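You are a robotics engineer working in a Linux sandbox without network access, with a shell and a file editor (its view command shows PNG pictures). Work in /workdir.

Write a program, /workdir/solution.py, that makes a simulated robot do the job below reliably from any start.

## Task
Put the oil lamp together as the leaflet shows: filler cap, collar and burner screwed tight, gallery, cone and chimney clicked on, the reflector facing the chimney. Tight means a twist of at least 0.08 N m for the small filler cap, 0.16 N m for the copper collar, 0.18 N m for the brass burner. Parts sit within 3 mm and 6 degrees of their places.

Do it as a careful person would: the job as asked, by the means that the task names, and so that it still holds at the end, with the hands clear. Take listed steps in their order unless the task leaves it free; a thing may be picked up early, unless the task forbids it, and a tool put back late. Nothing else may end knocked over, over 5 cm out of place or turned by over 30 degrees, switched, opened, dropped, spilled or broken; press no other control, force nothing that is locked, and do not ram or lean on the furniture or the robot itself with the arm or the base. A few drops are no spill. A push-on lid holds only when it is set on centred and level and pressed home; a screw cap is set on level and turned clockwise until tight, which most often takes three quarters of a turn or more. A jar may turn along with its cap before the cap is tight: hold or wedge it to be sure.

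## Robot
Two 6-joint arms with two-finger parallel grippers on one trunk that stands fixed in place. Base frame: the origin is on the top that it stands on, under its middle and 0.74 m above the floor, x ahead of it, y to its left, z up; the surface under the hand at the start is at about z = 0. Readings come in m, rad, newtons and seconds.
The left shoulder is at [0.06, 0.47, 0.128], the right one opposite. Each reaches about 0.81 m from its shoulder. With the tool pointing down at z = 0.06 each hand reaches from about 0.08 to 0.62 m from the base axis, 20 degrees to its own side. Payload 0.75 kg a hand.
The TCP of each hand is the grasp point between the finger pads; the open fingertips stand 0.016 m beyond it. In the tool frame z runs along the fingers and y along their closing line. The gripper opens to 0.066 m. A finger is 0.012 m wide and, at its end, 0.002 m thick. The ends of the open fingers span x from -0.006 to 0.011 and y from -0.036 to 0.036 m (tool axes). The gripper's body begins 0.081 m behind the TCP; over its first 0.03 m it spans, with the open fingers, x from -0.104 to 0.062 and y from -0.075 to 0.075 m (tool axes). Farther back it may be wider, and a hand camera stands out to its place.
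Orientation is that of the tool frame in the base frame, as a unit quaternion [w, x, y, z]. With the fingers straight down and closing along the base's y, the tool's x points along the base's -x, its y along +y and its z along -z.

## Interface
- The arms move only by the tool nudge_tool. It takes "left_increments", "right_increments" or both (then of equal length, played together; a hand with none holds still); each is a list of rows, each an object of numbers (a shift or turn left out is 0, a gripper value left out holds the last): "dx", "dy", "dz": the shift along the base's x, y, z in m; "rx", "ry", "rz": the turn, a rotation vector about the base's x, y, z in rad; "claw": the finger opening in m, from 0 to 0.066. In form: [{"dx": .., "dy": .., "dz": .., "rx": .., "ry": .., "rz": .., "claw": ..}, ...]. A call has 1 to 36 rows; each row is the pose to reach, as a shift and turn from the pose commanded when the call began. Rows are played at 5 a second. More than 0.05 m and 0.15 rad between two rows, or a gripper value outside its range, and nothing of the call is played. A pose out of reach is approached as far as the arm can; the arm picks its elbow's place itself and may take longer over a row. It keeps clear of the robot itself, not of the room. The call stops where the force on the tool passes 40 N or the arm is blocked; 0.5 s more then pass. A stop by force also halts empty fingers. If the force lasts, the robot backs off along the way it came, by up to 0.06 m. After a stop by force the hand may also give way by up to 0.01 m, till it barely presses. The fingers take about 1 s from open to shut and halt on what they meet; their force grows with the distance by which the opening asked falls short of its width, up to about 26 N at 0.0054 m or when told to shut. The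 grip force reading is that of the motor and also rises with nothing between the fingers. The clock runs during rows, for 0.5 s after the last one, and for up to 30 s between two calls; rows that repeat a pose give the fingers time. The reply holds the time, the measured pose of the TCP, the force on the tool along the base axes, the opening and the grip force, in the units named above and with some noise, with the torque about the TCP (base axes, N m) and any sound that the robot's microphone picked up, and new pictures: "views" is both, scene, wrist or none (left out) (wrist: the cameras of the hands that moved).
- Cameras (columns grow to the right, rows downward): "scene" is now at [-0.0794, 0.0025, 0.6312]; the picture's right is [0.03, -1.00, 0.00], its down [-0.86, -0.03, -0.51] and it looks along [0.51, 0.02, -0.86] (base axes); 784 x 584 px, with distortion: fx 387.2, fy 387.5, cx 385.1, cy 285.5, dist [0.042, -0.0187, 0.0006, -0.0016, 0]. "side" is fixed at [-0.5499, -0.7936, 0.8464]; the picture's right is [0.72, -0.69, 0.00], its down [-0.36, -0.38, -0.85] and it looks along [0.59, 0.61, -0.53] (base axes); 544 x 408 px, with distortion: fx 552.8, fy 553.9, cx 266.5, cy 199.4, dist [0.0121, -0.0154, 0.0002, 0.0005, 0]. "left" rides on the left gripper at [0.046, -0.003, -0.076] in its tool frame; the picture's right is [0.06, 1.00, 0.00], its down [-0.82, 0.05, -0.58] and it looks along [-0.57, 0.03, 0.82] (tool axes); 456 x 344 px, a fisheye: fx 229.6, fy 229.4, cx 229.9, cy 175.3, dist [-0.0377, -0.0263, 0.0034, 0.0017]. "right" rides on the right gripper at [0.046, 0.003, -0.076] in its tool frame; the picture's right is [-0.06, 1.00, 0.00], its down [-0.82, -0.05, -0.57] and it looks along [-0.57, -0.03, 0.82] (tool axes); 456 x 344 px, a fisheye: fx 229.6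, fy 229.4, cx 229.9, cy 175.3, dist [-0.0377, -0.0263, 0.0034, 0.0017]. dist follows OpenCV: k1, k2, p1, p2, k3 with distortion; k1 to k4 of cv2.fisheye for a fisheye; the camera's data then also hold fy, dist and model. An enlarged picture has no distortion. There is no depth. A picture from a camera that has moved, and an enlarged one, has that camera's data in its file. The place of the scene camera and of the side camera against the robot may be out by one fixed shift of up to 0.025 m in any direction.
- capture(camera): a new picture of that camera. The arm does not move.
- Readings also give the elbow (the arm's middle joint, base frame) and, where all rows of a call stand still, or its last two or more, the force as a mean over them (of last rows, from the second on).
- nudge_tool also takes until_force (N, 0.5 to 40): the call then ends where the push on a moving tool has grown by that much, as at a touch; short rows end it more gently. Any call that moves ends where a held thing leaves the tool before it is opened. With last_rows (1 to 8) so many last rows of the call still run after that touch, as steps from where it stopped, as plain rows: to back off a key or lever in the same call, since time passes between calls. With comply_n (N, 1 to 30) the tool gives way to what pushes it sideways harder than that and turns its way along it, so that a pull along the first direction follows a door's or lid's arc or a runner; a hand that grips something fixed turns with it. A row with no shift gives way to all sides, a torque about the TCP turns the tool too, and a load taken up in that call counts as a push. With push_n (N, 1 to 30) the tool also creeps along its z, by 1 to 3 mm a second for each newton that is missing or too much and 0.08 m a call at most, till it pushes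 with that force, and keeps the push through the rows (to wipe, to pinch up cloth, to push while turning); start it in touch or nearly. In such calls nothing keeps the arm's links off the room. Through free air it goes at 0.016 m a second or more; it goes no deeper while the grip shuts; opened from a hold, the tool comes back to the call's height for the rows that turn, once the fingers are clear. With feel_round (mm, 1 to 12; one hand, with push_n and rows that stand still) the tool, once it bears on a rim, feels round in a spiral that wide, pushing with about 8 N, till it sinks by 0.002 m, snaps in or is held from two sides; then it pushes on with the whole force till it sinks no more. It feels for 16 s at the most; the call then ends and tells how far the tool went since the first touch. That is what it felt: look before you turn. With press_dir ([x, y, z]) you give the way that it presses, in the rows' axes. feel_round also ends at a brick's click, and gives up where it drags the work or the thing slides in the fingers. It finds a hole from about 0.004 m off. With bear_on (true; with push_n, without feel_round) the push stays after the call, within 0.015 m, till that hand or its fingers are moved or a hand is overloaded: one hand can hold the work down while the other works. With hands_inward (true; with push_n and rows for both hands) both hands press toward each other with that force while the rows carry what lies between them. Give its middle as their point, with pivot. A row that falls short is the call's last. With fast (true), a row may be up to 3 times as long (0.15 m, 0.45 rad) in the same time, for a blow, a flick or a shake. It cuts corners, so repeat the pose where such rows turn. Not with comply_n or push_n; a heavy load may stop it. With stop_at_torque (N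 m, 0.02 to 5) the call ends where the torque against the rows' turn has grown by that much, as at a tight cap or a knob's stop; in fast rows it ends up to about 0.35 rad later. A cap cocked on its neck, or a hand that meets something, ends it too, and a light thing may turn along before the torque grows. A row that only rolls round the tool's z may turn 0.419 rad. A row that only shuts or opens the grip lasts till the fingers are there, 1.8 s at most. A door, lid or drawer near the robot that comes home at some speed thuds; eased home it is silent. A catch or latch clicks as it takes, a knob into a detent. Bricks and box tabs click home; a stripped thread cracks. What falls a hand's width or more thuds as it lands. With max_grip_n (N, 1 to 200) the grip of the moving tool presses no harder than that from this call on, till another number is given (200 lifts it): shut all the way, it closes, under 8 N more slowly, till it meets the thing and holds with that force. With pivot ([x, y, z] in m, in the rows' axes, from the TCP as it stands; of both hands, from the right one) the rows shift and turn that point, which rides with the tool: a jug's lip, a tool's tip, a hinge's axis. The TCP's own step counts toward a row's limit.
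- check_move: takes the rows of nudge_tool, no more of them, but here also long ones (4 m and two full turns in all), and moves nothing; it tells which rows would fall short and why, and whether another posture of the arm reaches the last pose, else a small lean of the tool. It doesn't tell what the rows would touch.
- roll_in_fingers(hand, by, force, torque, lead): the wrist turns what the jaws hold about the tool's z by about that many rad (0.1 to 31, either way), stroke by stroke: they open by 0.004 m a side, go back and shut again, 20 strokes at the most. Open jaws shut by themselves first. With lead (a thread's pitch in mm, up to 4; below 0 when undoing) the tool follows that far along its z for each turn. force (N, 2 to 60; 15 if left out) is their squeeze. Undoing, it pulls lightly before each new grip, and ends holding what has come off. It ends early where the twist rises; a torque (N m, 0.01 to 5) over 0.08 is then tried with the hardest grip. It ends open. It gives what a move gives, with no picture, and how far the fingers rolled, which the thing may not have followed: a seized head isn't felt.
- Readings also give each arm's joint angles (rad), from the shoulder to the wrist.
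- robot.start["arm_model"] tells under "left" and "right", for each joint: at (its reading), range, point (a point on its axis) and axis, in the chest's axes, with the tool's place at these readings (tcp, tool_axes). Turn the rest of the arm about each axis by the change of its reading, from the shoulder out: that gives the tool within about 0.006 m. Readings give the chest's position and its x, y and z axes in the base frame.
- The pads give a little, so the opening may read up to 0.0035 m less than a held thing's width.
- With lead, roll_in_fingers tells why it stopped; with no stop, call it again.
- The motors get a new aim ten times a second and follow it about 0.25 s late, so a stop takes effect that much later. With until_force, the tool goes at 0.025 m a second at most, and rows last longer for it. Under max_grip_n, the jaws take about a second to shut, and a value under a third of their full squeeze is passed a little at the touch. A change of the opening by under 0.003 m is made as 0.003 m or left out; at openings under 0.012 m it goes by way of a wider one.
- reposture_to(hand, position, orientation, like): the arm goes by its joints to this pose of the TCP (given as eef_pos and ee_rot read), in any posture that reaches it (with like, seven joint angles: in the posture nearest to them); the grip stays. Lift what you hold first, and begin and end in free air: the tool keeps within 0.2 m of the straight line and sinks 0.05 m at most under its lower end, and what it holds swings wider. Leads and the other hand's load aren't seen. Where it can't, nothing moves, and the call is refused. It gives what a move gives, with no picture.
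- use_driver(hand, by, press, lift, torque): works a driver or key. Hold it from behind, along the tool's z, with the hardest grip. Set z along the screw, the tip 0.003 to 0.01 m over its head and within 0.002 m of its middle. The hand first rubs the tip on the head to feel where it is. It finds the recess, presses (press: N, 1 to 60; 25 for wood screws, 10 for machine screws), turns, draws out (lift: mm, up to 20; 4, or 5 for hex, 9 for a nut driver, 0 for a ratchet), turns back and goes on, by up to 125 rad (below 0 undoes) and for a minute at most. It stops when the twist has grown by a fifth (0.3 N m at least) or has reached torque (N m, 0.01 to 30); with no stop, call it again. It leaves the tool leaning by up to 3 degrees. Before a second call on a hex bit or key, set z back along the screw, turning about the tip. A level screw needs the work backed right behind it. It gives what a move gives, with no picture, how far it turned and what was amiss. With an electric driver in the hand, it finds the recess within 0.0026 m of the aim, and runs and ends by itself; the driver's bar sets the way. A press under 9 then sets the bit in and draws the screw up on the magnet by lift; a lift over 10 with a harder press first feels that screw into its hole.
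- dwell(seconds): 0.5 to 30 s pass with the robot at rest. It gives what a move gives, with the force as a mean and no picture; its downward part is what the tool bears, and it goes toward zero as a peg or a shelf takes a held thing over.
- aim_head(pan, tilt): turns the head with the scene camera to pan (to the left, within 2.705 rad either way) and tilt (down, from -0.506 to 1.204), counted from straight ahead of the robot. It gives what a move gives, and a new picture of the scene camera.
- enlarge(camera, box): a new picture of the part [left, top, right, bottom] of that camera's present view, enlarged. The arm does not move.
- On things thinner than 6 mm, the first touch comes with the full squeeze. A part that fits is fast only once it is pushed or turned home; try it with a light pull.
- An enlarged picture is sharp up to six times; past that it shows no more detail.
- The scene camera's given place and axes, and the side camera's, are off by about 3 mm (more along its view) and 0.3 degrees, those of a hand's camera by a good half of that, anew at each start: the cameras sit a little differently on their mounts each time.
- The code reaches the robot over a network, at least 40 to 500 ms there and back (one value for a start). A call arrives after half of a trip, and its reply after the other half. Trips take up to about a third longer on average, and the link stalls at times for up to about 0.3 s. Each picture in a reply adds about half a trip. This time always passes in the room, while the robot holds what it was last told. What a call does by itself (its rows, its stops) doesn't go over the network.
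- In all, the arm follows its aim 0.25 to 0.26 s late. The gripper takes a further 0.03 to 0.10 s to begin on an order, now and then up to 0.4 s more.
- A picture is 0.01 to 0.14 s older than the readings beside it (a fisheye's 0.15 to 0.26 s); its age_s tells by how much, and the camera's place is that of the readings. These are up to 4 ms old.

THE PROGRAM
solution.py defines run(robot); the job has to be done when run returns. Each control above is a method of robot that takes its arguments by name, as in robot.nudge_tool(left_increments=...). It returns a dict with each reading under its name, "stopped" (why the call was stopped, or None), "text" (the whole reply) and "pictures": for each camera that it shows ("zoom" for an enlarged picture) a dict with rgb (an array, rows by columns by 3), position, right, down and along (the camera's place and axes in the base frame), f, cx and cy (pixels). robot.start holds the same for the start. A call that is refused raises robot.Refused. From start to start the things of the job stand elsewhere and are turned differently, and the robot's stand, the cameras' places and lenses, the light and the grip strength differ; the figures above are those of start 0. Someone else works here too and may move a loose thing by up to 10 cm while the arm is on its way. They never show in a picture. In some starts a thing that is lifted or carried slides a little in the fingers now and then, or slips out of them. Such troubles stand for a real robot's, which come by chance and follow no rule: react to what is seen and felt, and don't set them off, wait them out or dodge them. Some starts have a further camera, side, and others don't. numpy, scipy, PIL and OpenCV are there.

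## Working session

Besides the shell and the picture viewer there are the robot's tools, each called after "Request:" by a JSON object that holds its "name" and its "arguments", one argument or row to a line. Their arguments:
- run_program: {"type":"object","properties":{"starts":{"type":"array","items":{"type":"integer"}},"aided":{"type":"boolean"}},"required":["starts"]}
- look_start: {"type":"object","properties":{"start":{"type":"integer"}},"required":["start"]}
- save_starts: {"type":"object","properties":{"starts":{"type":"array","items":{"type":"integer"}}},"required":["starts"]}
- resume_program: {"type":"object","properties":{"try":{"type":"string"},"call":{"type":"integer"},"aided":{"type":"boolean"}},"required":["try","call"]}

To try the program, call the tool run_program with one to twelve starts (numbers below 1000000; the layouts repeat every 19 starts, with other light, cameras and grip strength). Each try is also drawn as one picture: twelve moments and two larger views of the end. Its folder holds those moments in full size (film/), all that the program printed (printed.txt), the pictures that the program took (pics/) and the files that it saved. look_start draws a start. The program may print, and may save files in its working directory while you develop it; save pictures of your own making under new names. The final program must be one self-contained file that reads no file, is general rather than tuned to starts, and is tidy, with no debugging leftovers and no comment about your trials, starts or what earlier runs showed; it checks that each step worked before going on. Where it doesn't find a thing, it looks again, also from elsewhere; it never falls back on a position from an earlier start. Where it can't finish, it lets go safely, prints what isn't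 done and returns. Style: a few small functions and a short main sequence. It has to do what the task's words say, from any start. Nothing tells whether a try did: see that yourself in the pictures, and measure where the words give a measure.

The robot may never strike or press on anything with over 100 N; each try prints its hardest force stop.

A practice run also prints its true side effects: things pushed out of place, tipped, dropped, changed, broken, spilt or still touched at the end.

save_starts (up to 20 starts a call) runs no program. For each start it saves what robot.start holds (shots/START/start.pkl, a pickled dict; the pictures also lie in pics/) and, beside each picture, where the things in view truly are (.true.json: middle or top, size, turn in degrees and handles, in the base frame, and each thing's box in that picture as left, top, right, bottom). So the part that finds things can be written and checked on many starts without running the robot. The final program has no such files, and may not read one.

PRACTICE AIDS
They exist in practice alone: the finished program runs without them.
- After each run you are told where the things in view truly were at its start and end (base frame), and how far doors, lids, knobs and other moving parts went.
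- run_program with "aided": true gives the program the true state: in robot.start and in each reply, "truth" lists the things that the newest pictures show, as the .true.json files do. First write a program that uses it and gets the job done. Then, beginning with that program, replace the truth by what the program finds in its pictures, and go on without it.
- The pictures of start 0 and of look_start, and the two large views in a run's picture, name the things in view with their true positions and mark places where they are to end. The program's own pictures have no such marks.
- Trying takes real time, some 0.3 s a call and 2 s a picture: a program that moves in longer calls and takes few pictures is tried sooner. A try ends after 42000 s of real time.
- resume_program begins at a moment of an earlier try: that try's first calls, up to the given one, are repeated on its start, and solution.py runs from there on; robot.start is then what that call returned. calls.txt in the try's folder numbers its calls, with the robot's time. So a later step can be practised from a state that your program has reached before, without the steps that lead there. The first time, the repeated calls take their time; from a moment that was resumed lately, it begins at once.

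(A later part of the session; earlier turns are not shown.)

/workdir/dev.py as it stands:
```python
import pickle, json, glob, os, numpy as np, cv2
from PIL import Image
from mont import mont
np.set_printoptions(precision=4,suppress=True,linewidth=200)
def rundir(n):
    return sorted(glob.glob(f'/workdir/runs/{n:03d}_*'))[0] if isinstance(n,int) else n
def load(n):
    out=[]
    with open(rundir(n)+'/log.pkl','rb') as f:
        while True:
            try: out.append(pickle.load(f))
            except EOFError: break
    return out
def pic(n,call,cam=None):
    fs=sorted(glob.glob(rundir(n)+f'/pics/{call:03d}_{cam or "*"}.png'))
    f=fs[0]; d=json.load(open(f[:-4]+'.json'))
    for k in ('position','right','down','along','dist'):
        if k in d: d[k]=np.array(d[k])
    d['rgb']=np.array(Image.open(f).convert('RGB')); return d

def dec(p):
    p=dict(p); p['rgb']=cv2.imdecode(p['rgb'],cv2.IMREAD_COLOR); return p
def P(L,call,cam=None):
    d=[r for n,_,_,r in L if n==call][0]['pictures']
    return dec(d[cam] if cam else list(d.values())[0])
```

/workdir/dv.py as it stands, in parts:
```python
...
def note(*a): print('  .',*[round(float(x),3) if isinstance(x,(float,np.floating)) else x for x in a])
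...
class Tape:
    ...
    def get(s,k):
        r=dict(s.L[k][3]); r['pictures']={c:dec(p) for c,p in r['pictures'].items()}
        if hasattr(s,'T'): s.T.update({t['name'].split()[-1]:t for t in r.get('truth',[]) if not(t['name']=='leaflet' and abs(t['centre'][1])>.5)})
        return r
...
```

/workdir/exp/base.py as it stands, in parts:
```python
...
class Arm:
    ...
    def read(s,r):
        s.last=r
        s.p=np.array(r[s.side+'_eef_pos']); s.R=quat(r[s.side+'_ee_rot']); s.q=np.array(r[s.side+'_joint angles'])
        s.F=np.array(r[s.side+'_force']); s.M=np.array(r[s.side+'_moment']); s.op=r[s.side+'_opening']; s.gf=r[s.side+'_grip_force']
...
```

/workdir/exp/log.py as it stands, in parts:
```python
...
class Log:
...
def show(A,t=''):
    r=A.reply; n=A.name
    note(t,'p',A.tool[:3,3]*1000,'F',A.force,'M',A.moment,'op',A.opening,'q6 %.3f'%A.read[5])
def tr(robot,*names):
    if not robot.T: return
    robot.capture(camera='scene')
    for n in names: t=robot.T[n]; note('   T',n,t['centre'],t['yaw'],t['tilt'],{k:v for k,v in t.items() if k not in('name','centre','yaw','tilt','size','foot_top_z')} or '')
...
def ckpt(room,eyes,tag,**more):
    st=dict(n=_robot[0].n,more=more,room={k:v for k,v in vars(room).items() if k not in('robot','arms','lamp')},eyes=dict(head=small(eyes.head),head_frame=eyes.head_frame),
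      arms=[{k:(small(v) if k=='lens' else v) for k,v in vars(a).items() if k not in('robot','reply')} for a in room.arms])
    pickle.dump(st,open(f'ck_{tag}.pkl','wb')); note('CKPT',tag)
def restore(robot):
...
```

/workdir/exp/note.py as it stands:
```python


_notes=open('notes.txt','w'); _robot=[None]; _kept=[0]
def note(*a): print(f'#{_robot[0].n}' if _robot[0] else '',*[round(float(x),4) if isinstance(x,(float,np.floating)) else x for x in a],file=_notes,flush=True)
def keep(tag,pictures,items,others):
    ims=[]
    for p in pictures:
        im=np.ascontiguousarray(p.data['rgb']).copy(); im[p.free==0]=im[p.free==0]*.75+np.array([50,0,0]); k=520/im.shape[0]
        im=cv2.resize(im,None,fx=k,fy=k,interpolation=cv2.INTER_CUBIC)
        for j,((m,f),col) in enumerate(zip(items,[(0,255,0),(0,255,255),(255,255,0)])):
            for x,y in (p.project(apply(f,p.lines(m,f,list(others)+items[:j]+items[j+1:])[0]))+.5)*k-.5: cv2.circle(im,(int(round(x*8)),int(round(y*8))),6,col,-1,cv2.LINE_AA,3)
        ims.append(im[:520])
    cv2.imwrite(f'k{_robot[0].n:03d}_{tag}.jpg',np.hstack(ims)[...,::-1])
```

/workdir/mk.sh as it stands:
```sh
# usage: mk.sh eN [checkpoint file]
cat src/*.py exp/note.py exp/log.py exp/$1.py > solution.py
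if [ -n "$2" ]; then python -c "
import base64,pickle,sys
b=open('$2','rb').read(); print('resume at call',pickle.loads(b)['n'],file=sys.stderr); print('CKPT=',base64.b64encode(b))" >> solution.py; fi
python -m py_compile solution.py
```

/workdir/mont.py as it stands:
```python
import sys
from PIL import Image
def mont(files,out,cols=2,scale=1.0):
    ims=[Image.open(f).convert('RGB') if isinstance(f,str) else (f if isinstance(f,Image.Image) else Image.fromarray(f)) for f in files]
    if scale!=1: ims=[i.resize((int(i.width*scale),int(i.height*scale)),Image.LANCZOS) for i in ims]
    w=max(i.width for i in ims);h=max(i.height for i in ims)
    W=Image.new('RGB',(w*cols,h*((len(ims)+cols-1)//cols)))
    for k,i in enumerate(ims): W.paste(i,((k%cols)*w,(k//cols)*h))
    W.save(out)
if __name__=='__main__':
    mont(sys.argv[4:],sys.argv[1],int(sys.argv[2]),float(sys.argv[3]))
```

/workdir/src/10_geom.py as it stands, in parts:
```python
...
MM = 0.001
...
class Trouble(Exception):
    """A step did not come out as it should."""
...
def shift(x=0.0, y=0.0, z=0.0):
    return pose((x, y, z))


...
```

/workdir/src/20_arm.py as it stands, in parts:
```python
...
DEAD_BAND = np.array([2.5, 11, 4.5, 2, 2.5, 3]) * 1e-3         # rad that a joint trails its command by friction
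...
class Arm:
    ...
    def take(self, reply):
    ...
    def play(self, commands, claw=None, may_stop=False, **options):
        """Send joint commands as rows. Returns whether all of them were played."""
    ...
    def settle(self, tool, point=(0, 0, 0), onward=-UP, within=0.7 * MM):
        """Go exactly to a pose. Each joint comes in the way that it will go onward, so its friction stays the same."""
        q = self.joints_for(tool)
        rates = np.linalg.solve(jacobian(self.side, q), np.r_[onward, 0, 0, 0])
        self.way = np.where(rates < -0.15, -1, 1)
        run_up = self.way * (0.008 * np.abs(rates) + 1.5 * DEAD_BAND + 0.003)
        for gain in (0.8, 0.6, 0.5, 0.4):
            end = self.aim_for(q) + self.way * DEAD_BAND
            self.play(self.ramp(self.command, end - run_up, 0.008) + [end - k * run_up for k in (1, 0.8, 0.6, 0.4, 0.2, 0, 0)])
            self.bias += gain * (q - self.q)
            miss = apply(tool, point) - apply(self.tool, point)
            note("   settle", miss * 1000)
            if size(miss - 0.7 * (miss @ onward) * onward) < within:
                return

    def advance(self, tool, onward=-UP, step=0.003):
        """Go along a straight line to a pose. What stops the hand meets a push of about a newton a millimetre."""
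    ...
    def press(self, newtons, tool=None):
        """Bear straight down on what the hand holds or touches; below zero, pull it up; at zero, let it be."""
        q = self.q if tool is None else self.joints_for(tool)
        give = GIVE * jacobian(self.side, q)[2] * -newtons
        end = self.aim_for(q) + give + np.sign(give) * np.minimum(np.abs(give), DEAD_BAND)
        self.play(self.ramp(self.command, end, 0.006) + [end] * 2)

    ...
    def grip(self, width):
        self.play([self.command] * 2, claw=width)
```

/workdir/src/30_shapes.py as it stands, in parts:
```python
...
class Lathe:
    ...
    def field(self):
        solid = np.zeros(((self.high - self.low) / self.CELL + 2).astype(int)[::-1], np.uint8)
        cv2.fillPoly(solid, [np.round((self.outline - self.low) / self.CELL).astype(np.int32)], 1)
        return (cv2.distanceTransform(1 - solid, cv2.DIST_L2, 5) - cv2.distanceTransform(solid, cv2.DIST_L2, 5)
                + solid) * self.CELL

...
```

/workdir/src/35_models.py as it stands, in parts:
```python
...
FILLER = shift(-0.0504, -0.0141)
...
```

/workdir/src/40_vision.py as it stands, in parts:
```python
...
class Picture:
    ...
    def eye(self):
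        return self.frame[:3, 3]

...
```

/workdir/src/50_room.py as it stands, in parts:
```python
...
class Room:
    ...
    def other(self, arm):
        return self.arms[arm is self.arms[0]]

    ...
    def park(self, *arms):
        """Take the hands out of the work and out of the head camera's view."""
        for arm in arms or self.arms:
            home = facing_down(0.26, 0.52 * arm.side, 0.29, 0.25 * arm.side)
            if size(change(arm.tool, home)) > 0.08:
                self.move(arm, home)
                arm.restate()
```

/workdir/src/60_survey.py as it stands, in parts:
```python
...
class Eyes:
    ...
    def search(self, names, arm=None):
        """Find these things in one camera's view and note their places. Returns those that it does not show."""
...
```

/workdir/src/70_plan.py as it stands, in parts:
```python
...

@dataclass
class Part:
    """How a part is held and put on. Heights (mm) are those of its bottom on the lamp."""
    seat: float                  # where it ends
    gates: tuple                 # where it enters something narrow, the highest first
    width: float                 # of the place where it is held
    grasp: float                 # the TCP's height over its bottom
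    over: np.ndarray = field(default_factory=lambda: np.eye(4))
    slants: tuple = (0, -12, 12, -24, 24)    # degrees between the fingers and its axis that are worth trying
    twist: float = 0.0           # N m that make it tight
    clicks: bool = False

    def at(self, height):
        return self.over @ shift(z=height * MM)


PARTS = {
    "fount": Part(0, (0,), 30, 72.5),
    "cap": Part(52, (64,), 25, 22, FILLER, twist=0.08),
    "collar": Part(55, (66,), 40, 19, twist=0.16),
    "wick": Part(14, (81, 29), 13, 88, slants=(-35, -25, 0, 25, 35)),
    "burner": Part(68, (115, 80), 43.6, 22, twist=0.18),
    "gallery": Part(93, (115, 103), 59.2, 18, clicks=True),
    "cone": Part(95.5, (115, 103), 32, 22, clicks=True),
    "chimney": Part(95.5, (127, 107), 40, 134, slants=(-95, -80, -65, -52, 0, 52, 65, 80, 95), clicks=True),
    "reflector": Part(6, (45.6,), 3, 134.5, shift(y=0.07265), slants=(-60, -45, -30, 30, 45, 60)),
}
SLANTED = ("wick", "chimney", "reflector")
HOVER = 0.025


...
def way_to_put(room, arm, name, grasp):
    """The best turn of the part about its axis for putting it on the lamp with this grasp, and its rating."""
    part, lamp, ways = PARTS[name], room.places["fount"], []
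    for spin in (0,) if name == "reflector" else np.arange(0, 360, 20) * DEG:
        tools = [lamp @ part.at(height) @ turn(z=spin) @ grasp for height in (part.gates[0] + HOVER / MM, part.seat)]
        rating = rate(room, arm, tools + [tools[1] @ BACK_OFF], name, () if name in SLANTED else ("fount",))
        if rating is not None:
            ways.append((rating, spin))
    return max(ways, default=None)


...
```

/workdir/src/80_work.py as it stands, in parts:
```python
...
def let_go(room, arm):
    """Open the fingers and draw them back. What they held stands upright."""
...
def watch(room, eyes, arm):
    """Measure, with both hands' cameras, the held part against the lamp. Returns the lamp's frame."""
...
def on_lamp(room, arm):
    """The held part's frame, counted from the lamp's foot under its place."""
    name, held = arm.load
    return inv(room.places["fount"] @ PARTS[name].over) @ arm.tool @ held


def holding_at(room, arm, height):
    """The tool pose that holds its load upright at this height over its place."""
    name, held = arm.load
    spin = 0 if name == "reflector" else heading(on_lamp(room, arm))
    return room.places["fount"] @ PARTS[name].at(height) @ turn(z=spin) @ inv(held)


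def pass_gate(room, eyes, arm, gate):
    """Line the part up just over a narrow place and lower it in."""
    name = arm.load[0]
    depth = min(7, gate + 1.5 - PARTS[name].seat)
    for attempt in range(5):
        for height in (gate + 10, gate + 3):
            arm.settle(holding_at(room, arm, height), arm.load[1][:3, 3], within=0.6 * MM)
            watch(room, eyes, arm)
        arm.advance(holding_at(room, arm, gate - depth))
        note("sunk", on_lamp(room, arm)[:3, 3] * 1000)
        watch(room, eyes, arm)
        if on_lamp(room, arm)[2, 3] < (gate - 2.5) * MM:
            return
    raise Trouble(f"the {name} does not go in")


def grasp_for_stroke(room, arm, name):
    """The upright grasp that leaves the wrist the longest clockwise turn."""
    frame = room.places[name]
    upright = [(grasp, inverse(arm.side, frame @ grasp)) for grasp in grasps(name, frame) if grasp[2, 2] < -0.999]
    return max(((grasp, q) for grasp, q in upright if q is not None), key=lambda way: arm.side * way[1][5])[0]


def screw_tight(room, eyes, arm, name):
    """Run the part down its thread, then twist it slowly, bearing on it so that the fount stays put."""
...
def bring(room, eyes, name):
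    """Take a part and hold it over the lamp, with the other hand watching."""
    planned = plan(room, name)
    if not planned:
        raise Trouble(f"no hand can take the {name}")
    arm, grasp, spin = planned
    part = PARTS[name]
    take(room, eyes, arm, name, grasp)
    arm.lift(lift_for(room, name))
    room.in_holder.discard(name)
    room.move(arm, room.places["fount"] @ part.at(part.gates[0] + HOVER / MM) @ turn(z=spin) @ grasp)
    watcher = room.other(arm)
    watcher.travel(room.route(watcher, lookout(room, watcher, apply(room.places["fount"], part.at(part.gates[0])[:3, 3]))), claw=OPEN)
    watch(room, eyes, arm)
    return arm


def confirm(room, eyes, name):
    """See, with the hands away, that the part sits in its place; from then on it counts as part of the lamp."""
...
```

```bash
cd /workdir && cat > ed.py <<'E'
def sub(path, old, new, count=1):
    s=open(path).read()
    assert old in s, (path, old[:80])
    open(path,'w').write(s.replace(old,new,count))
def between(path, start, end, new):
    s=open(path).read(); a=s.index(start); b=s.index(end,a) if end else len(s)
    open(path,'w').write(s[:a]+new+s[b:])
E
python - <<'E'
from ed import *
sub('src/20_arm.py','run_up = self.way * (0.008 * np.abs(rates) + 1.5 * DEAD_BAND + 0.003)','run_up = self.way * np.maximum(0.016 * np.abs(rates), RUN_UP)')
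sub('src/20_arm.py','[end - k * run_up for k in (1, 0.8, 0.6, 0.4, 0.2, 0, 0)]','[end - k * run_up for k in (1, 0.8, 0.6, 0.45, 0.3, 0.15, 0, 0)]')
sub('src/20_arm.py','GIVE = ','RUN_UP = np.array([9, 36, 32, 9, 20, 10]) * 1e-3            # rad that surely take a joint through its friction\nGIVE = ')
between('src/70_plan.py','@dataclass','SLANTED =','''@dataclass
class Part:
    """How a part is held and put on. Heights (mm) are those of its bottom on the lamp."""
    top: float                   # where it is just clear of the lamp
    gate: float                  # where it enters its narrow place
    rest: float                  # where it comes to rest before it is screwed or clicked on
    seat: float                  # where it ends
    width: float                 # of the place where it is held
    grasp: float                 # the TCP's height over its bottom
    over: np.ndarray = field(default_factory=lambda: np.eye(4))
    slants: tuple = (0, -12, 12, -24, 24)    # degrees between the fingers and its axis that are worth trying
    twist: float = 0.0           # N m that make it tight
    clicks: bool = False

    def at(self, height):
        return self.over @ shift(z=height * MM)


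PARTS = {
    "fount": Part(0, 0, 0, 0, 30, 72.5),
    "cap": Part(64, 64, 57, 52, 25, 22, FILLER, twist=0.08),
    "collar": Part(66, 66, 60, 55, 40, 19, twist=0.16),
    "wick": Part(81, 29, 14, 14, 13, 88, slants=(-35, -25, 0, 25, 35)),
    "burner": Part(115, 100, 74, 69, 43.6, 22, twist=0.18),
    "gallery": Part(115, 102, 95, 92, 59.2, 18, clicks=True),
    "cone": Part(115, 102, 97, 94.5, 32, 22, clicks=True),
    "chimney": Part(126, 105, 97, 94.5, 40, 134, slants=(-95, -80, -65, -52, 0, 52, 65, 80, 95), clicks=True),
    "reflector": Part(45.6, 45.6, 6, 6, 15.8, 70, shift(y=0.07265), slants=(-70, -55, -42, 42, 55, 70)),
}
''')
sub('src/70_plan.py','part.gates[0] + HOVER / MM','part.top + HOVER / MM')
sub('src/80_work.py','part.at(part.gates[0] + HOVER / MM)','part.at(part.top + HOVER / MM)')
sub('src/80_work.py','part.at(part.gates[0])','part.at(part.gate)')
between('src/80_work.py','def pass_gate(','def grasp_for_stroke','''def height_on_lamp(room, arm):
    return on_lamp(room, arm)[2, 3] / MM


def line_up(room, eyes, arm, height):
    arm.settle(holding_at(room, arm, height), arm.load[1][:3, 3], within=0.6 * MM)
    watch(room, eyes, arm)


def lower(room, arm, height):
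    """Lower the part in short steps, till it is at this height or something stops it."""
    start = height_on_lamp(room, arm)
    for goal in np.linspace(start, height, int(abs(start - height) / 13) + 2)[1:]:
        arm.advance(holding_at(room, arm, goal))
        note("   lower", goal, on_lamp(room, arm)[:3, 3] * 1000, arm.force)
        if height_on_lamp(room, arm) > goal + 6:
            return


def insert(room, eyes, arm):
    """Line the part up over the lamp and again just over its narrow place, and lower it till it rests."""
    name = arm.load[0]
    part = PARTS[name]
    for _ in range(6):
        if not part.gate - 3 < height_on_lamp(room, arm) < part.gate + 3:
            line_up(room, eyes, arm, part.top + 9)
            lower(room, arm, part.gate + 9)
        if height_on_lamp(room, arm) < part.gate + 15:
            line_up(room, eyes, arm, part.gate + 3)
            lower(room, arm, part.rest - 3)
            watch(room, eyes, arm)
        if height_on_lamp(room, arm) < min(part.rest + 4, part.gate - 2.5):
            return
    raise Trouble(f"the {name} does not go in")


''')
E
cat > exp/e18.py <<'E'
def run(robot):
    robot=Log(robot); room,eyes,more=restore(robot)
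    name='burner'
    eyes.search([name])
    A=bring(room,eyes,name); insert(room,eyes,A); let_go(room,A); room.park(room.other(A)); tr(robot,name,'fount'); ckpt(room,eyes,name+'_in')
    screw_tight(room,eyes,A,name); confirm(room,eyes,name); ckpt(room,eyes,name)
    name='gallery'
    eyes.search([name])
    A=bring(room,eyes,name); insert(room,eyes,A); tr(robot,name,'fount'); ckpt(room,eyes,name+'_in')
    for f in (8,14,20,26):
        A.press(f); show(A,f); watch(room,eyes,A)
    tr(robot,name,'wick','fount')
E
sh mk.sh e18 runs/032_start0/ck_wick.pkl
```

```text
resume at call 416
```

Request:
{"name": "resume_program", "arguments": {
  "try": "032_start0",
  "call": 416,
  "aided": true
}}

```text
start 0: the program crashed; ended at 1117 s after 164 calls; force stops 0; side effects: lamp gallery is still touched; picture: runs/033_start0/film.png
truly, at the start (base frame, m): lamp fount middle [0.255, -0.079, 0.033], turned -109.0 degrees; lamp wick middle [0.178, 0.341, 0.056], turned -66.0 degrees; tin reflector middle [0.202, 0.271, 0.097], turned -66.0 degrees; small filler cap middle [0.172, 0.076, 0.01], turned -16.0 degrees; copper collar middle [0.238, 0.122, 0.013], turned -175.0 degrees; brass burner middle [0.142, 0.148, 0.017], turned 111.0 degrees; pronged gallery middle [0.073, -0.173, 0.007], turned -81.0 degrees; flame cone middle [0.352, 0.13, 0.016], turned 43.0 degrees; glass chimney middle [0.31, -0.274, 0.031], turned 11.0 degrees; leaflet middle [0.519, -0.015, 0.133], turned -85.0 degrees; wick holder middle [0.197, 0.299, 0.023], turned -66.0 degrees
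truly, at the end (base frame, m): lamp fount middle [0.216, -0.02, 0.033], turned -75.0 degrees; lamp wick middle [0.211, -0.021, 0.064], turned -53.0 degrees; tin reflector middle [0.202, 0.271, 0.097], turned -66.0 degrees; small filler cap middle [0.185, 0.024, 0.062], turned -9.0 degrees; copper collar middle [0.211, -0.021, 0.068], turned 173.0 degrees; brass burner middle [0.208, -0.016, 0.086], turned 128.0 degrees; pronged gallery middle [0.211, -0.021, 0.099], turned -90.0 degrees; flame cone middle [0.352, 0.13, 0.016], turned 43.0 degrees; glass chimney middle [0.31, -0.274, 0.031], turned 11.0 degrees; wick holder middle [0.197, 0.299, 0.023], turned -66.0 degrees; leaflet middle [0.519, -0.015, 0.133], turned -85.0 degrees
Traceback (most recent call last):
  File "solution.py", line 1419, in run
    A.press(f); show(A,f); watch(room,eyes,A)
                           ~~~~~^^^^^^^^^^^^^
  File "solution.py", line 1234, in watch
    raise Trouble(f"the {name} is not in the fingers as it was")
<run_path>.Trouble: the gallery is not in the fingers as it was
```

```bash
cd /workdir && cut -c1-170 runs/033_start0/notes.txt | grep -v "  lamp "; cat runs/033_start0/printed.txt | tail
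```

```text
#418 burner 0.8455 0.8455 0.8455 True [0.05 0.15 0.  ]
#420 locate burner 0.8501 [ 2.61 -1.18  0.7   0.58 -0.14  0.12]
#421    settle [-0.29  0.44  2.19]
#422 locate burner 0.736 [ 0.25  0.03  0.35 -0.04 -0.04 -0.04]
#423    settle [ 0.15 -1.12  0.22]
#424 at grasp [ 2.03  0.2  -0.34]
#425 grip burner 0.0406
#430   part 0.8524 moved [-0.7   0.31  0.09  0.18 -0.32 -0.38] on lamp [ -1.52   1.19 149.4 ] 1.3133
#431    settle [ 0.84 -0.35 -3.5 ]
#432    settle [-0.02 -0.09 -0.63]
#434   part 0.8466 moved [ 0.08 -0.11 -0.06 -0.19 -0.09  0.24] on lamp [ -0.15  -0.11 124.65] 0.6055
#435    lower 116.8229 [ -0.34  -0.72 116.22] [ 0.4 -1.1  1.8]
#436    lower 109.0 [ -0.03  -0.72 109.43] [ 0.6 -0.1  1.4]
#437    settle [-0.79  0.98 -0.43]
#438    settle [-0.16 -0.94 -0.48]
#439    settle [ 0.68 -0.27  0.37]
#440    settle [ 0.41 -0.43 -0.71]
#442   part 0.8459 moved [-0.03 -0.02 -0.01  0.01  0.06 -0.32] on lamp [ -0.35  -0.17 103.46] 0.4697
#443    lower 92.6433 [ 0.04 -0.23 92.41] [ 0.7 -0.6  0.8]
#444    lower 81.8216 [-0.1  -0.67 81.71] [ 0.6 -0.9  1.1]
#445    lower 71.0 [ 0.07 -0.02 74.83] [1.2 0.7 8.9]
#447   part 0.8399 moved [-0.12  0.15 -0.21 -0.01 -0.2  -3.6 ] on lamp [-0.08 -0.04 74.12] 0.3878
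#453    T burner [0.215, -0.017, 0.09] 83.0 0 
#453    T fount [0.219, -0.022, 0.033] -73.0 0 
#453 CKPT burner_in
#455 locate burner 0.875 [-0.47 -1.29  0.51 -0.09 -0.22 -0.19]
#456    settle [0.12 0.02 0.14]
#457 locate burner 0.8162 [ 0.02  0.28  0.14  0.09  0.01 -0.01]
#458    settle [-0.18  1.33  0.6 ]
#459    settle [ 0.54 -0.74 -0.54]
#460 at grasp [ 1.08 -0.44 -1.11]
#461 grip burner 0.043
#464 twisted p [222.68 -26.59  96.93] F [-0.5  1.6  3. ] M [ 0.09 -0.13  0.04] op 0.043 q6 -2.927
#469    T burner [0.211, -0.017, 0.089] 120.0 0 
#469    T fount [0.218, -0.021, 0.033] -74.0 0 
#472 locate burner 0.8589 [-0.44 -0.48 -0.11 -0.18 -0.23  0.24]
#473    settle [-0.54  0.3  -3.15]
#474 locate burner 0.8424 [ 0.12  0.33  0.19  0.08 -0.04  0.18]
#475    settle [ 0.31 -0.06  1.51]
#476 at grasp [1.74 0.06 1.4 ]
#477 grip burner 0.0408
#480 twisted p [221.95 -25.93  91.67] F [ 0.4 -3.   3.6] M [-0.07  0.07  0.05] op 0.0406 q6 -2.932
#485    T burner [0.208, -0.019, 0.087] 148.0 0 
#485    T fount [0.218, -0.021, 0.033] -74.0 0 
#487 locate burner 0.7544 [-1.41  1.11  0.08  0.02  0.08  2.58]
#488    settle [-1.07 -0.54  0.79]
#489    settle [ 1.7   1.3  -0.86]
#490    settle [-0.26 -1.01  0.42]
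#491 locate burner 0.681 [ 0.52  0.19 -0.31  0.18 -0.19 -3.48]
#492    settle [-0.26  1.   -0.1 ]
#493 at grasp [0.45 0.03 0.98]
#494 grip burner 0.0418
#496 twisted p [220.46 -25.    88.35] F [ 1.3 -7.1  9.5] M [0.12 0.02 0.06] op 0.0415 q6 -2.925
#501    T burner [0.21, -0.027, 0.086] -106.0 0 
#501    T fount [0.216, -0.02, 0.033] -75.0 0 
#504 locate burner 0.807 [-1.32 -0.75  0.32  0.03 -0.4  -1.12]
#505    settle [-0.24 -0.57  0.6 ]
#506 locate burner 0.7607 [ 0.09 -0.13  0.18 -0.   -0.03 -0.01]
#507    settle [-0.22 -1.04 -1.13]
#508 at grasp [0.17 1.35 0.18]
#509 grip burner 0.0406
#511 !! {'stopped': 'stopped in row 23 (left hand): the torque grew by the amount asked; the commanded pose is now the measured 
#511 twisted p [219.34 -23.32  90.48] F [-0.5 -1.5  0.3] M [ 0.1   0.06 -0.08] op 0.0403 q6 -0.047
#516    T burner [0.212, -0.015, 0.086] 87.0 0 
#516    T fount [0.216, -0.019, 0.033] -75.0 0 
#518 locate burner 0.843 [-0.3  -1.21  0.44  0.   -0.35 -3.45]
#519    settle [-0.24  0.32 -0.36]
#520 locate burner 0.7562 [ 0.1   0.16 -0.28  0.05 -0.06 -0.02]
#521    settle [ 0.33 -0.63  0.81]
#522 at grasp [ 0.2   0.68 -1.23]
#523 grip burner 0.043
#524 pressed p [219.51 -24.64  93.91] F [-0.54  1.45 11.36] M [-0.19 -0.08  0.  ] op 0.043 q6 2.779
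#525 !! {'stopped': 'stopped in row 6 (left hand): the torque grew by the amount asked; the commanded pose is now the measured o
#525 twisted p [219.45 -24.7   93.53] F [ 0.7 -3.7  5.5] M [ 0.2   0.13 -0.02] op 0.043 q6 2.667
#530    T burner [0.208, -0.016, 0.086] 123.0 0 
#530    T fount [0.216, -0.02, 0.033] -75.0 0 
#534 fount 0.6857 0.6857 0.6857 True [ 0.22 -0.02  0.  ]
#535 confirm burner 0.695 [-0.38  0.03  0.61  0.21  0.22 -3.65]
#535 CKPT burner
#537 gallery 0.8238 0.8238 0.8238 True [ 0.08 -0.18  0.  ]
#539 locate gallery 0.82 [ 1.2   2.15  2.06  0.09  0.02 -0.  ]
#540    settle [ 2.87 -0.08  3.85]
#541    settle [-0.18  2.26  1.3 ]
#542    settle [-1.24  0.24 -1.11]
#543    settle [-0.17 -0.4   0.68]
#544 locate gallery 0.795 [-0.2  -0.14  0.17 -0.06  0.08  0.01]
#545    settle [ 0.25 -0.86 -0.81]
#546 at grasp [ 1.92 -0.5   0.39]
#547 grip gallery 0.0574
#552   part 0.6094 moved [-1.63  0.62 -0.56 -0.21 -0.93  0.  ] on lamp [  4.84  -1.25 146.38] 1.4024
#553    settle [-1.26  0.7  -4.41]
#554    settle [-1.46  0.99  0.09]
#555    settle [0.96 1.36 0.83]
#556    settle [ 0.99 -1.4  -1.39]
#558   part 0.6415 moved [-0.19 -0.17  0.59 -0.31  0.13  0.02] on lamp [ -1.98  -0.64 125.81] 0.5595
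#559    lower 118.4037 [ -1.62  -0.7  116.53] [0.6 2.3 1.7]
#560    lower 111.0 [ -2.41  -0.45 110.46] [-0.6  0.2  1.4]
#561    settle [-0.06 -0.46 -0.66]
#563   part 0.7891 moved [-0.03  0.03  0.23  0.65  1.1  -0.01] on lamp [ -0.37   0.31 105.49] 1.43
#564    lower 98.7463 [-0.6  -0.39 98.82] [1.1 0.9 1.7]
#565    lower 92.0 [-0.76 -0.04 94.48] [ 0.3 -0.6 12.3]
#567   part 0.7931 moved [ 0.07  0.04 -0.13 -0.08 -0.06 -0.  ] on lamp [-0.63  0.01 94.92] 0.2297
#568    T gallery [0.211, -0.02, 0.1] -95.0 0 
#568    T fount [0.216, -0.02, 0.033] -75.0 0 
#568 CKPT gallery_in
#569 8 p [220.09 -21.78 111.83] F [-0.37 -1.5  13.25] M [ 0.1  -0.08 -0.01] op 0.0574 q6 -0.105
#571   part 0.8049 moved [-0.08 -0.05  0.29  0.04  0.08  0.01] on lamp [-0.48 -0.04 94.91] 0.1983
#572 !! {'heard': 'snap'}
#572 14 p [220.1  -22.37 110.72] F [ 0.64  1.53 21.  ] M [-0.14  0.08  0.  ] op 0.0571 q6 -0.105
#574   part 0.8075 moved [ 0.01 -0.05  0.16 -0.09  0.08  0.  ] on lamp [ 0.02 -0.14 93.94] 0.0906
#575 20 p [219.87 -23.62 103.26] F [ 1.38  3.58 22.09] M [-0.18  0.07  0.02] op 0.0566 q6 -0.101
#577   part 0.4203 moved [ 0.46  2.24 -2.    2.92 -1.82  0.01] on lamp [-0.62  0.39 84.44] 2.751
#578 26 p [218.54 -27.66  82.4 ] F [ 1.26  4.09 14.33] M [-0.05 -0.05 -0.01] op 0.0509 q6 -0.101
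#580   part 0.2667 moved [ 0.38  0.1  -0.13 -0.8  -1.53 -0.  ] on lamp [ 3.97 -1.72 63.44] 2.1148
  File "<frozen runpy>", line 203, in _run_module_as_main
  File "<frozen runpy>", line 88, in _run_code
  File "solution.py", line 1419, in run
    A.press(f); show(A,f); watch(room,eyes,A)
                           ~~~~~^^^^^^^^^^^^^
  File "solution.py", line 1234, in watch
    raise Trouble(f"the {name} is not in the fingers as it was")
<run_path>.Trouble: the gallery is not in the fingers as it was
```

```bash
cd /workdir && python - <<'E'
from dv import *
L=load('runs/033_start0')
for n,name,kw,r in L:
    if 508<=n<=531 or 443<=n<=453:
        t=[(t['name'][-6:],t['yaw'],t['centre']) for t in r.get('truth',[]) if 'burner' in t['name']]
        print(n,name,len(kw.get('left_increments',[])),r.get('left_joint angles',[0])[-1],r.get('left_opening'),r.get('left_moment'),t,r.get('heard'))
print([ (n,r['heard']) for n,_,_,r in L if r.get('heard')])
print(L[-9][3]['text'][:1500])
E
python mont.py v/a.png 3 0.7 runs/033_start0/k{518,520}_locate.jpg runs/033_start0/k535_confirm.jpg
```

```text
443 nudge_tool 5 -0.101 0.0408 [0.09, -0.03, -0.01] [('burner', 87.0, [0.215, -0.018, 0.108])] None
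444 nudge_tool 5 -0.098 0.0408 [0.12, -0.03, -0.01] [('burner', 87.0, [0.215, -0.018, 0.097])] None
445 nudge_tool 5 -0.098 0.0401 [0.14, 0.17, 0.01] [('burner', 83.0, [0.215, -0.017, 0.09])] None
446 enlarge 0 0 None None [('burner', 83.0, [0.215, -0.017, 0.09])] None
447 enlarge 0 0 None None [('burner', 83.0, [0.215, -0.017, 0.09])] None
448 nudge_tool 4 -0.099 0.0401 [0.04, -0.08, -0.02] [('burner', 83.0, [0.215, -0.017, 0.09])] None
449 nudge_tool 2 -0.099 0.0562 [0.12, 0.09, 0.03] [('burner', 83.0, [0.215, -0.017, 0.09])] None
450 nudge_tool 9 -0.098 0.0562 [-0.06, -0.07, -0.01] [('burner', 83.0, [0.215, -0.017, 0.09])] None
451 nudge_tool 0 -0.098 0.0562 [-0.1, -0.11, -0.01] [('burner', 83.0, [0.215, -0.017, 0.09])] None
452 reposture_to 0 -0.098 0.0562 [-0.09, -0.07, -0.02] [('burner', 83.0, [0.215, -0.017, 0.09])] None
453 capture 0 0 None None [('burner', 83.0, [0.215, -0.017, 0.09])] None
508 nudge_tool 7 2.817 0.0655 [0.09, 0.0, 0.02] [('burner', -106.0, [0.21, -0.027, 0.086])] None
509 nudge_tool 2 2.819 0.0406 [0.12, -0.06, 0.02] [('burner', -106.0, [0.21, -0.027, 0.086])] None
510 nudge_tool 3 2.819 0.0406 [-0.18, -0.04, 0.0] [('burner', -106.0, [0.21, -0.027, 0.086])] None
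511 nudge_tool 36 -0.047 0.0403 [0.1, 0.06, -0.08] [('burner', 86.0, [0.212, -0.015, 0.086])] None
512 nudge_tool 4 -0.037 0.0401 [-0.02, -0.09, -0.04] [('burner', 87.0, [0.212, -0.015, 0.086])] None
513 nudge_tool 2 -0.037 0.0562 [-0.06, -0.08, 0.0] [('burner', 87.0, [0.212, -0.015, 0.086])] None
514 nudge_tool 10 -0.023 0.0562 [-0.04, -0.06, 0.02] [('burner', 87.0, [0.212, -0.015, 0.086])] None
515 reposture_to 0 -0.03 0.0562 [-0.09, -0.07, 0.02] [('burner', 87.0, [0.212, -0.015, 0.086])] None
516 capture 0 0 None None [('burner', 87.0, [0.212, -0.015, 0.086])] None
517 nudge_tool 22 2.833 0.065 [-0.03, 0.0, -0.01] [('burner', 87.0, [0.212, -0.015, 0.086])] None
518 enlarge 0 0 None None [('burner', 87.0, [0.212, -0.015, 0.086])] None
519 nudge_tool 10 2.78 0.065 [0.14, 0.0, -0.02] [('burner', 87.0, [0.212, -0.015, 0.086])] None
520 enlarge 0 0 None None [('burner', 87.0, [0.212, -0.015, 0.086])] None
521 nudge_tool 12 2.78 0.065 [0.14, 0.0, 0.0] [('burner', 87.0, [0.212, -0.015, 0.086])] None
522 nudge_tool 6 2.78 0.065 [0.12, 0.0, -0.01] [('burner', 87.0, [0.212, -0.015, 0.086])] None
523 nudge_tool 2 2.78 0.043 [-0.08, -0.03, -0.03] [('burner', 87.0, [0.212, -0.015, 0.086])] None
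524 nudge_tool 4 2.779 0.043 [-0.19, -0.08, 0.0] [('burner', 87.0, [0.212, -0.015, 0.086])] None
525 nudge_tool 24 2.667 0.043 [0.2, 0.13, -0.02] [('burner', 81.0, [0.213, -0.015, 0.086])] None
526 nudge_tool 4 2.667 0.043 [-0.01, -0.06, 0.03] [('burner', 81.0, [0.212, -0.014, 0.087])] None
527 nudge_tool 2 2.667 0.059 [-0.11, -0.04, -0.01] [('burner', 123.0, [0.208, -0.016, 0.086])] None
528 nudge_tool 10 2.67 0.059 [-0.07, -0.08, -0.01] [('burner', 123.0, [0.208, -0.016, 0.086])] None
529 reposture_to 0 2.667 0.059 [0.11, 0.0, 0.0] [('burner', 123.0, [0.208, -0.016, 0.086])] None
530 capture 0 0 None None [('burner', 123.0, [0.208, -0.016, 0.086])] None
531 nudge_tool 23 0.005 0.059 [0.01, -0.07, -0.01] [('burner', 123.0, [0.208, -0.016, 0.086])] None
[(572, 'snap')]
time_s: 1107.7
left_eef_pos: [0.1006, 0.1415, 0.1295]
left_ee_rot: [0.276, 0.445, 0.847, -0.088]
left_force: [-1.0, 0.1, 2.1]
left_mean force: [0.13, -0.14, 1.98]
left_moment: [0.08, 0.0, 0.07]
left_opening: 0.066
left_grip_force: 0.1
left_joint angles: [1.719, -0.243, 0.0, 2.292, -0.646, 0.824, 1.133]
left_elbow: [0.062, 0.484, 0.4339]
right_eef_pos: [0.2153, -0.0274, 0.1113]
right_ee_rot: [-0.018, -0.618, 0.786, -0.007]
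right_force: [-0.5, 1.5, 20.6]
right_mean force: [0.64, 1.53, 21.0]
right_moment: [-0.14, 0.08, 0.0]
right_opening: 0.0571
right_grip_force: 25.2
right_joint angles: [1.23, 0.447, 0.0, 1.333, 0.007, 1.401, -0.105]
right_elbow: [0.1209, -0.2972, 0.373]
right joints allow a turn about the tool's z of: [3.142, -2.967]
chest position: [-0.0, -0.0002, 0.128]
chest axes: [[1.0, 0.0, 0.0001], [0.0, 1.0, 0.0], [-0.0001, 0.0, 1.0]]
head pan, tilt: [0.031, 1.031]
heard: snap
```

View /workdir/v/a.png

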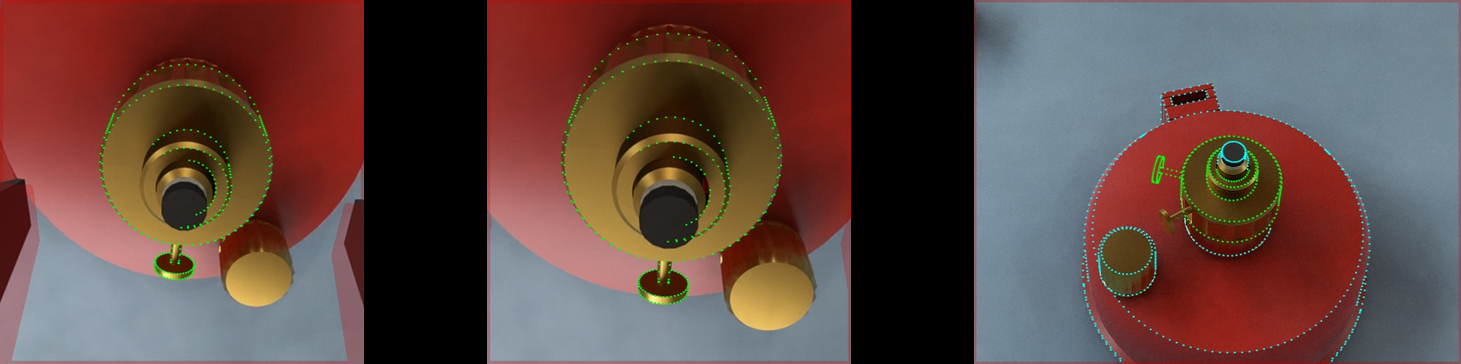

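```bash
cd /workdir && python - <<'E'
from dv import *
L=load('runs/033_start0')
for n,name,kw,r in L:
    if 522<=n<=529:
        print(n,name,r.get('time_s'),r.get('left_eef_pos'),r.get('left_ee_rot'),r.get('left_force'),r.get('left_moment'),r.get('left_grip_force'))
        print('    ',[(t['name'][-6:],t['yaw'],t['tilt'],t['centre'],t['foot_top_z']) for t in r.get('truth',[]) if t['name'].split()[-1] in('burner','fount','collar','wick')])
        if n==525: print(r['text'][:400], r['stopped'])
        if n in(526,527): print([{k:round(v,4) for k,v in row.items()} for row in kw['left_increments']][-1])
E
cat runs/033_start0/calls.txt | sed -n 520,530p | cut -c1-200; ls runs/033_start0 | grep -v jpg
```

```text
522 nudge_tool 1012.5 [0.2202, -0.017, 0.0911] [0.043, -0.677, 0.735, 0.003] [-0.8, -1.0, 1.9] [0.12, 0.0, -0.01] 0.1
     [(' fount', -75.0, 0, [0.216, -0.019, 0.033], [0.0, 0.066]), ('p wick', -55.0, 0, [0.212, -0.021, 0.064], [0.013, 0.114]), ('collar', 175.0, 0, [0.212, -0.021, 0.068], [0.055, 0.081]), ('burner', 87.0, 0, [0.212, -0.015, 0.086], [0.069, 0.102])]
523 nudge_tool 1014.0 [0.2204, -0.0166, 0.0907] [0.043, -0.678, 0.734, 0.004] [-0.3, 4.0, 1.7] [-0.08, -0.03, -0.03] 25.8
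     [(' fount', -75.0, 0, [0.216, -0.019, 0.033], [0.0, 0.066]), ('p wick', -55.0, 0, [0.212, -0.021, 0.064], [0.013, 0.114]), ('collar', 175.0, 0, [0.212, -0.021, 0.068], [0.055, 0.081]), ('burner', 87.0, 0, [0.212, -0.015, 0.086], [0.069, 0.102])]
524 nudge_tool 1015.5 [0.2205, -0.0165, 0.0908] [0.042, -0.678, 0.734, 0.003] [-1.7, 1.5, 11.6] [-0.19, -0.08, 0.0] 26.1
     [(' fount', -75.0, 0, [0.216, -0.019, 0.033], [0.0, 0.066]), ('p wick', -55.0, 0, [0.212, -0.021, 0.064], [0.013, 0.114]), ('collar', 175.0, 0, [0.212, -0.021, 0.068], [0.055, 0.081]), ('burner', 87.0, 0, [0.212, -0.015, 0.086], [0.069, 0.102])]
525 nudge_tool 1018.6 [0.2205, -0.0166, 0.0904] [0.041, -0.635, 0.771, 0.007] [0.7, -3.7, 5.5] [0.2, 0.13, -0.02] 25.6
     [(' fount', -75.0, 0, [0.216, -0.019, 0.033], [0.0, 0.066]), ('p wick', -57.0, 0, [0.212, -0.021, 0.064], [0.013, 0.114]), ('collar', 173.0, 0, [0.212, -0.021, 0.068], [0.055, 0.081]), ('burner', 81.0, 0, [0.213, -0.015, 0.086], [0.069, 0.102])]
time_s: 1018.6
left_eef_pos: [0.2205, -0.0166, 0.0904]
left_ee_rot: [0.041, -0.635, 0.771, 0.007]
left_force: [0.7, -3.7, 5.5]
left_moment: [0.2, 0.13, -0.02]
left_opening: 0.043
left_grip_force: 25.6
left_joint angles: [1.281, 0.628, 0.0, 1.096, -0.072, 1.463, 2.667]
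left_elbow: [0.1238, 0.2549, 0.3361]
right_eef_pos: [0.2538, -0.517, 0.2888]
right_ee_rot: [-0.024, 0.112, 0.993, 0.008]
right_forc stopped in row 6 (left hand): the torque grew by the amount asked; the commanded pose is now the measured one
526 nudge_tool 1020.1 [0.2204, -0.0163, 0.0915] [0.043, -0.636, 0.771, 0.008] [-1.7, 4.3, -7.0] [-0.01, -0.06, 0.03] 25.4
     [(' fount', -75.0, 0, [0.216, -0.019, 0.034], [0.001, 0.067]), ('p wick', -57.0, 0, [0.212, -0.02, 0.065], [0.014, 0.115]), ('collar', 173.0, 0, [0.211, -0.02, 0.069], [0.056, 0.082]), ('burner', 81.0, 0, [0.212, -0.014, 0.087], [0.07, 0.103])]
{'dx': 0.0004, 'dy': -0.0026, 'dz': 0.0107, 'rx': -0.0211, 'ry': -0.0036, 'rz': -0.001}
527 nudge_tool 1021.5 [0.2207, -0.018, 0.0942] [0.041, -0.636, 0.771, 0.005] [-0.2, 2.2, -2.1] [-0.11, -0.04, -0.01] 0.1
     [(' fount', -75.0, 0, [0.216, -0.02, 0.033], [0.0, 0.066]), ('p wick', -53.0, 0, [0.212, -0.021, 0.064], [0.013, 0.114]), ('collar', 173.0, 0, [0.211, -0.021, 0.068], [0.055, 0.081]), ('burner', 123.0, 0, [0.208, -0.016, 0.086], [0.069, 0.102])]
{'dx': 0.0, 'dy': 0.0, 'dz': 0.0, 'rx': 0.0, 'ry': 0.0, 'rz': 0.0, 'claw': 0.059}
528 nudge_tool 1024.2 [0.2211, -0.0217, 0.1518] [0.039, -0.642, 0.766, 0.0] [1.1, -0.6, -1.7] [-0.07, -0.08, -0.01] 0.0
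     [(' fount', -75.0, 0, [0.216, -0.02, 0.033], [0.0, 0.066]), ('p wick', -53.0, 0, [0.212, -0.021, 0.064], [0.013, 0.114]), ('collar', 173.0, 0, [0.211, -0.021, 0.068], [0.055, 0.081]), ('burner', 123.0, 0, [0.208, -0.016, 0.086], [0.069, 0.102])]
529 reposture_to 1025.2 [0.22, -0.0199, 0.1453] [0.04, -0.64, 0.768, 0.006] [2.3, -7.6, 1.2] [0.11, 0.0, 0.0] 0.2
     [(' fount', -75.0, 0, [0.216, -0.02, 0.033], [0.0, 0.066]), ('p wick', -53.0, 0, [0.212, -0.021, 0.064], [0.013, 0.114]), ('collar', 173.0, 0, [0.211, -0.021, 0.068], [0.055, 0.081]), ('burner', 123.0, 0, [0.208, -0.016, 0.086], [0.069, 0.102])]
520 1006.8 s enlarge
521 1010.5 s nudge_tool
522 1012.5 s nudge_tool
523 1014.0 s nudge_tool
524 1015.5 s nudge_tool
525 1018.6 s nudge_tool
526 1020.1 s nudge_tool
527 1021.5 s nudge_tool
528 1024.2 s nudge_tool
529 1025.2 s reposture_to
530 1025.4 s capture
calls.txt
ck_burner.pkl
ck_burner_in.pkl
ck_gallery_in.pkl
film
film.png
log.pkl
notes.txt
pics
printed.txt
solution.py
```

```bash
cd /workdir && cat > exp/e19.py <<'E'
def TT(robot,*names):
    for t in robot.last.get('truth',[]):
        if t['name'].split()[-1] in names: note('      T',t['name'],t['centre'],t['yaw'])
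def run(robot):
    robot=Log(robot); room,eyes,more=restore(robot); robot.n=525
    A=room.arms[0]; A.take(robot.start); A.command=A.read.copy()
    A.grip(0.059); show(A,'open'); TT(robot,'burner','collar')
    A.grip(0); show(A,'shut'); TT(robot,'burner','collar')
    A.press(12); show(A,'press')
    for k in range(14):
        A.play([A.command+np.eye(6)[5]*0.012]*3); show(A,'back'); TT(robot,'burner','fount')
    for k in range(22):
        A.play([A.command-np.eye(6)[5]*0.015]*3); show(A,'fwd'); TT(robot,'burner','fount')
    A.grip(0.059); show(A,'open'); TT(robot,'burner','collar')
E
sh mk.sh e19 runs/033_start0/ck_burner_in.pkl
```

```text
resume at call 453
```

Request:
{"name": "resume_program", "arguments": {
  "try": "033_start0",
  "call": 525,
  "aided": true
}}

```text
start 0: the program ran to its end; ended at 1082 s after 40 calls; force stops 0; side effects: none; picture: runs/034_start0/film.png
truly, at the start (base frame, m): lamp fount middle [0.255, -0.079, 0.033], turned -109.0 degrees; lamp wick middle [0.178, 0.341, 0.056], turned -66.0 degrees; tin reflector middle [0.202, 0.271, 0.097], turned -66.0 degrees; small filler cap middle [0.172, 0.076, 0.01], turned -16.0 degrees; copper collar middle [0.238, 0.122, 0.013], turned -175.0 degrees; brass burner middle [0.142, 0.148, 0.017], turned 111.0 degrees; pronged gallery middle [0.073, -0.173, 0.007], turned -81.0 degrees; flame cone middle [0.352, 0.13, 0.016], turned 43.0 degrees; glass chimney middle [0.31, -0.274, 0.031], turned 11.0 degrees; leaflet middle [0.519, -0.015, 0.133], turned -85.0 degrees; wick holder middle [0.197, 0.299, 0.023], turned -66.0 degrees
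truly, at the end (base frame, m): lamp fount middle [0.215, -0.019, 0.033], turned -76.0 degrees; lamp wick middle [0.211, -0.021, 0.064], turned -57.0 degrees; tin reflector middle [0.202, 0.271, 0.097], turned -66.0 degrees; small filler cap middle [0.185, 0.025, 0.062], turned -11.0 degrees; copper collar middle [0.211, -0.021, 0.068], turned 172.0 degrees; brass burner middle [0.215, -0.016, 0.086], turned 55.0 degrees; pronged gallery middle [0.073, -0.173, 0.007], turned -81.0 degrees; flame cone middle [0.352, 0.13, 0.016], turned 43.0 degrees; glass chimney middle [0.31, -0.274, 0.031], turned 11.0 degrees; leaflet middle [0.519, -0.015, 0.133], turned -85.0 degrees; wick holder middle [0.197, 0.299, 0.023], turned -66.0 degrees; leaflet middle [0.43, -0.781, 0.133], turned 0.0 degrees
```

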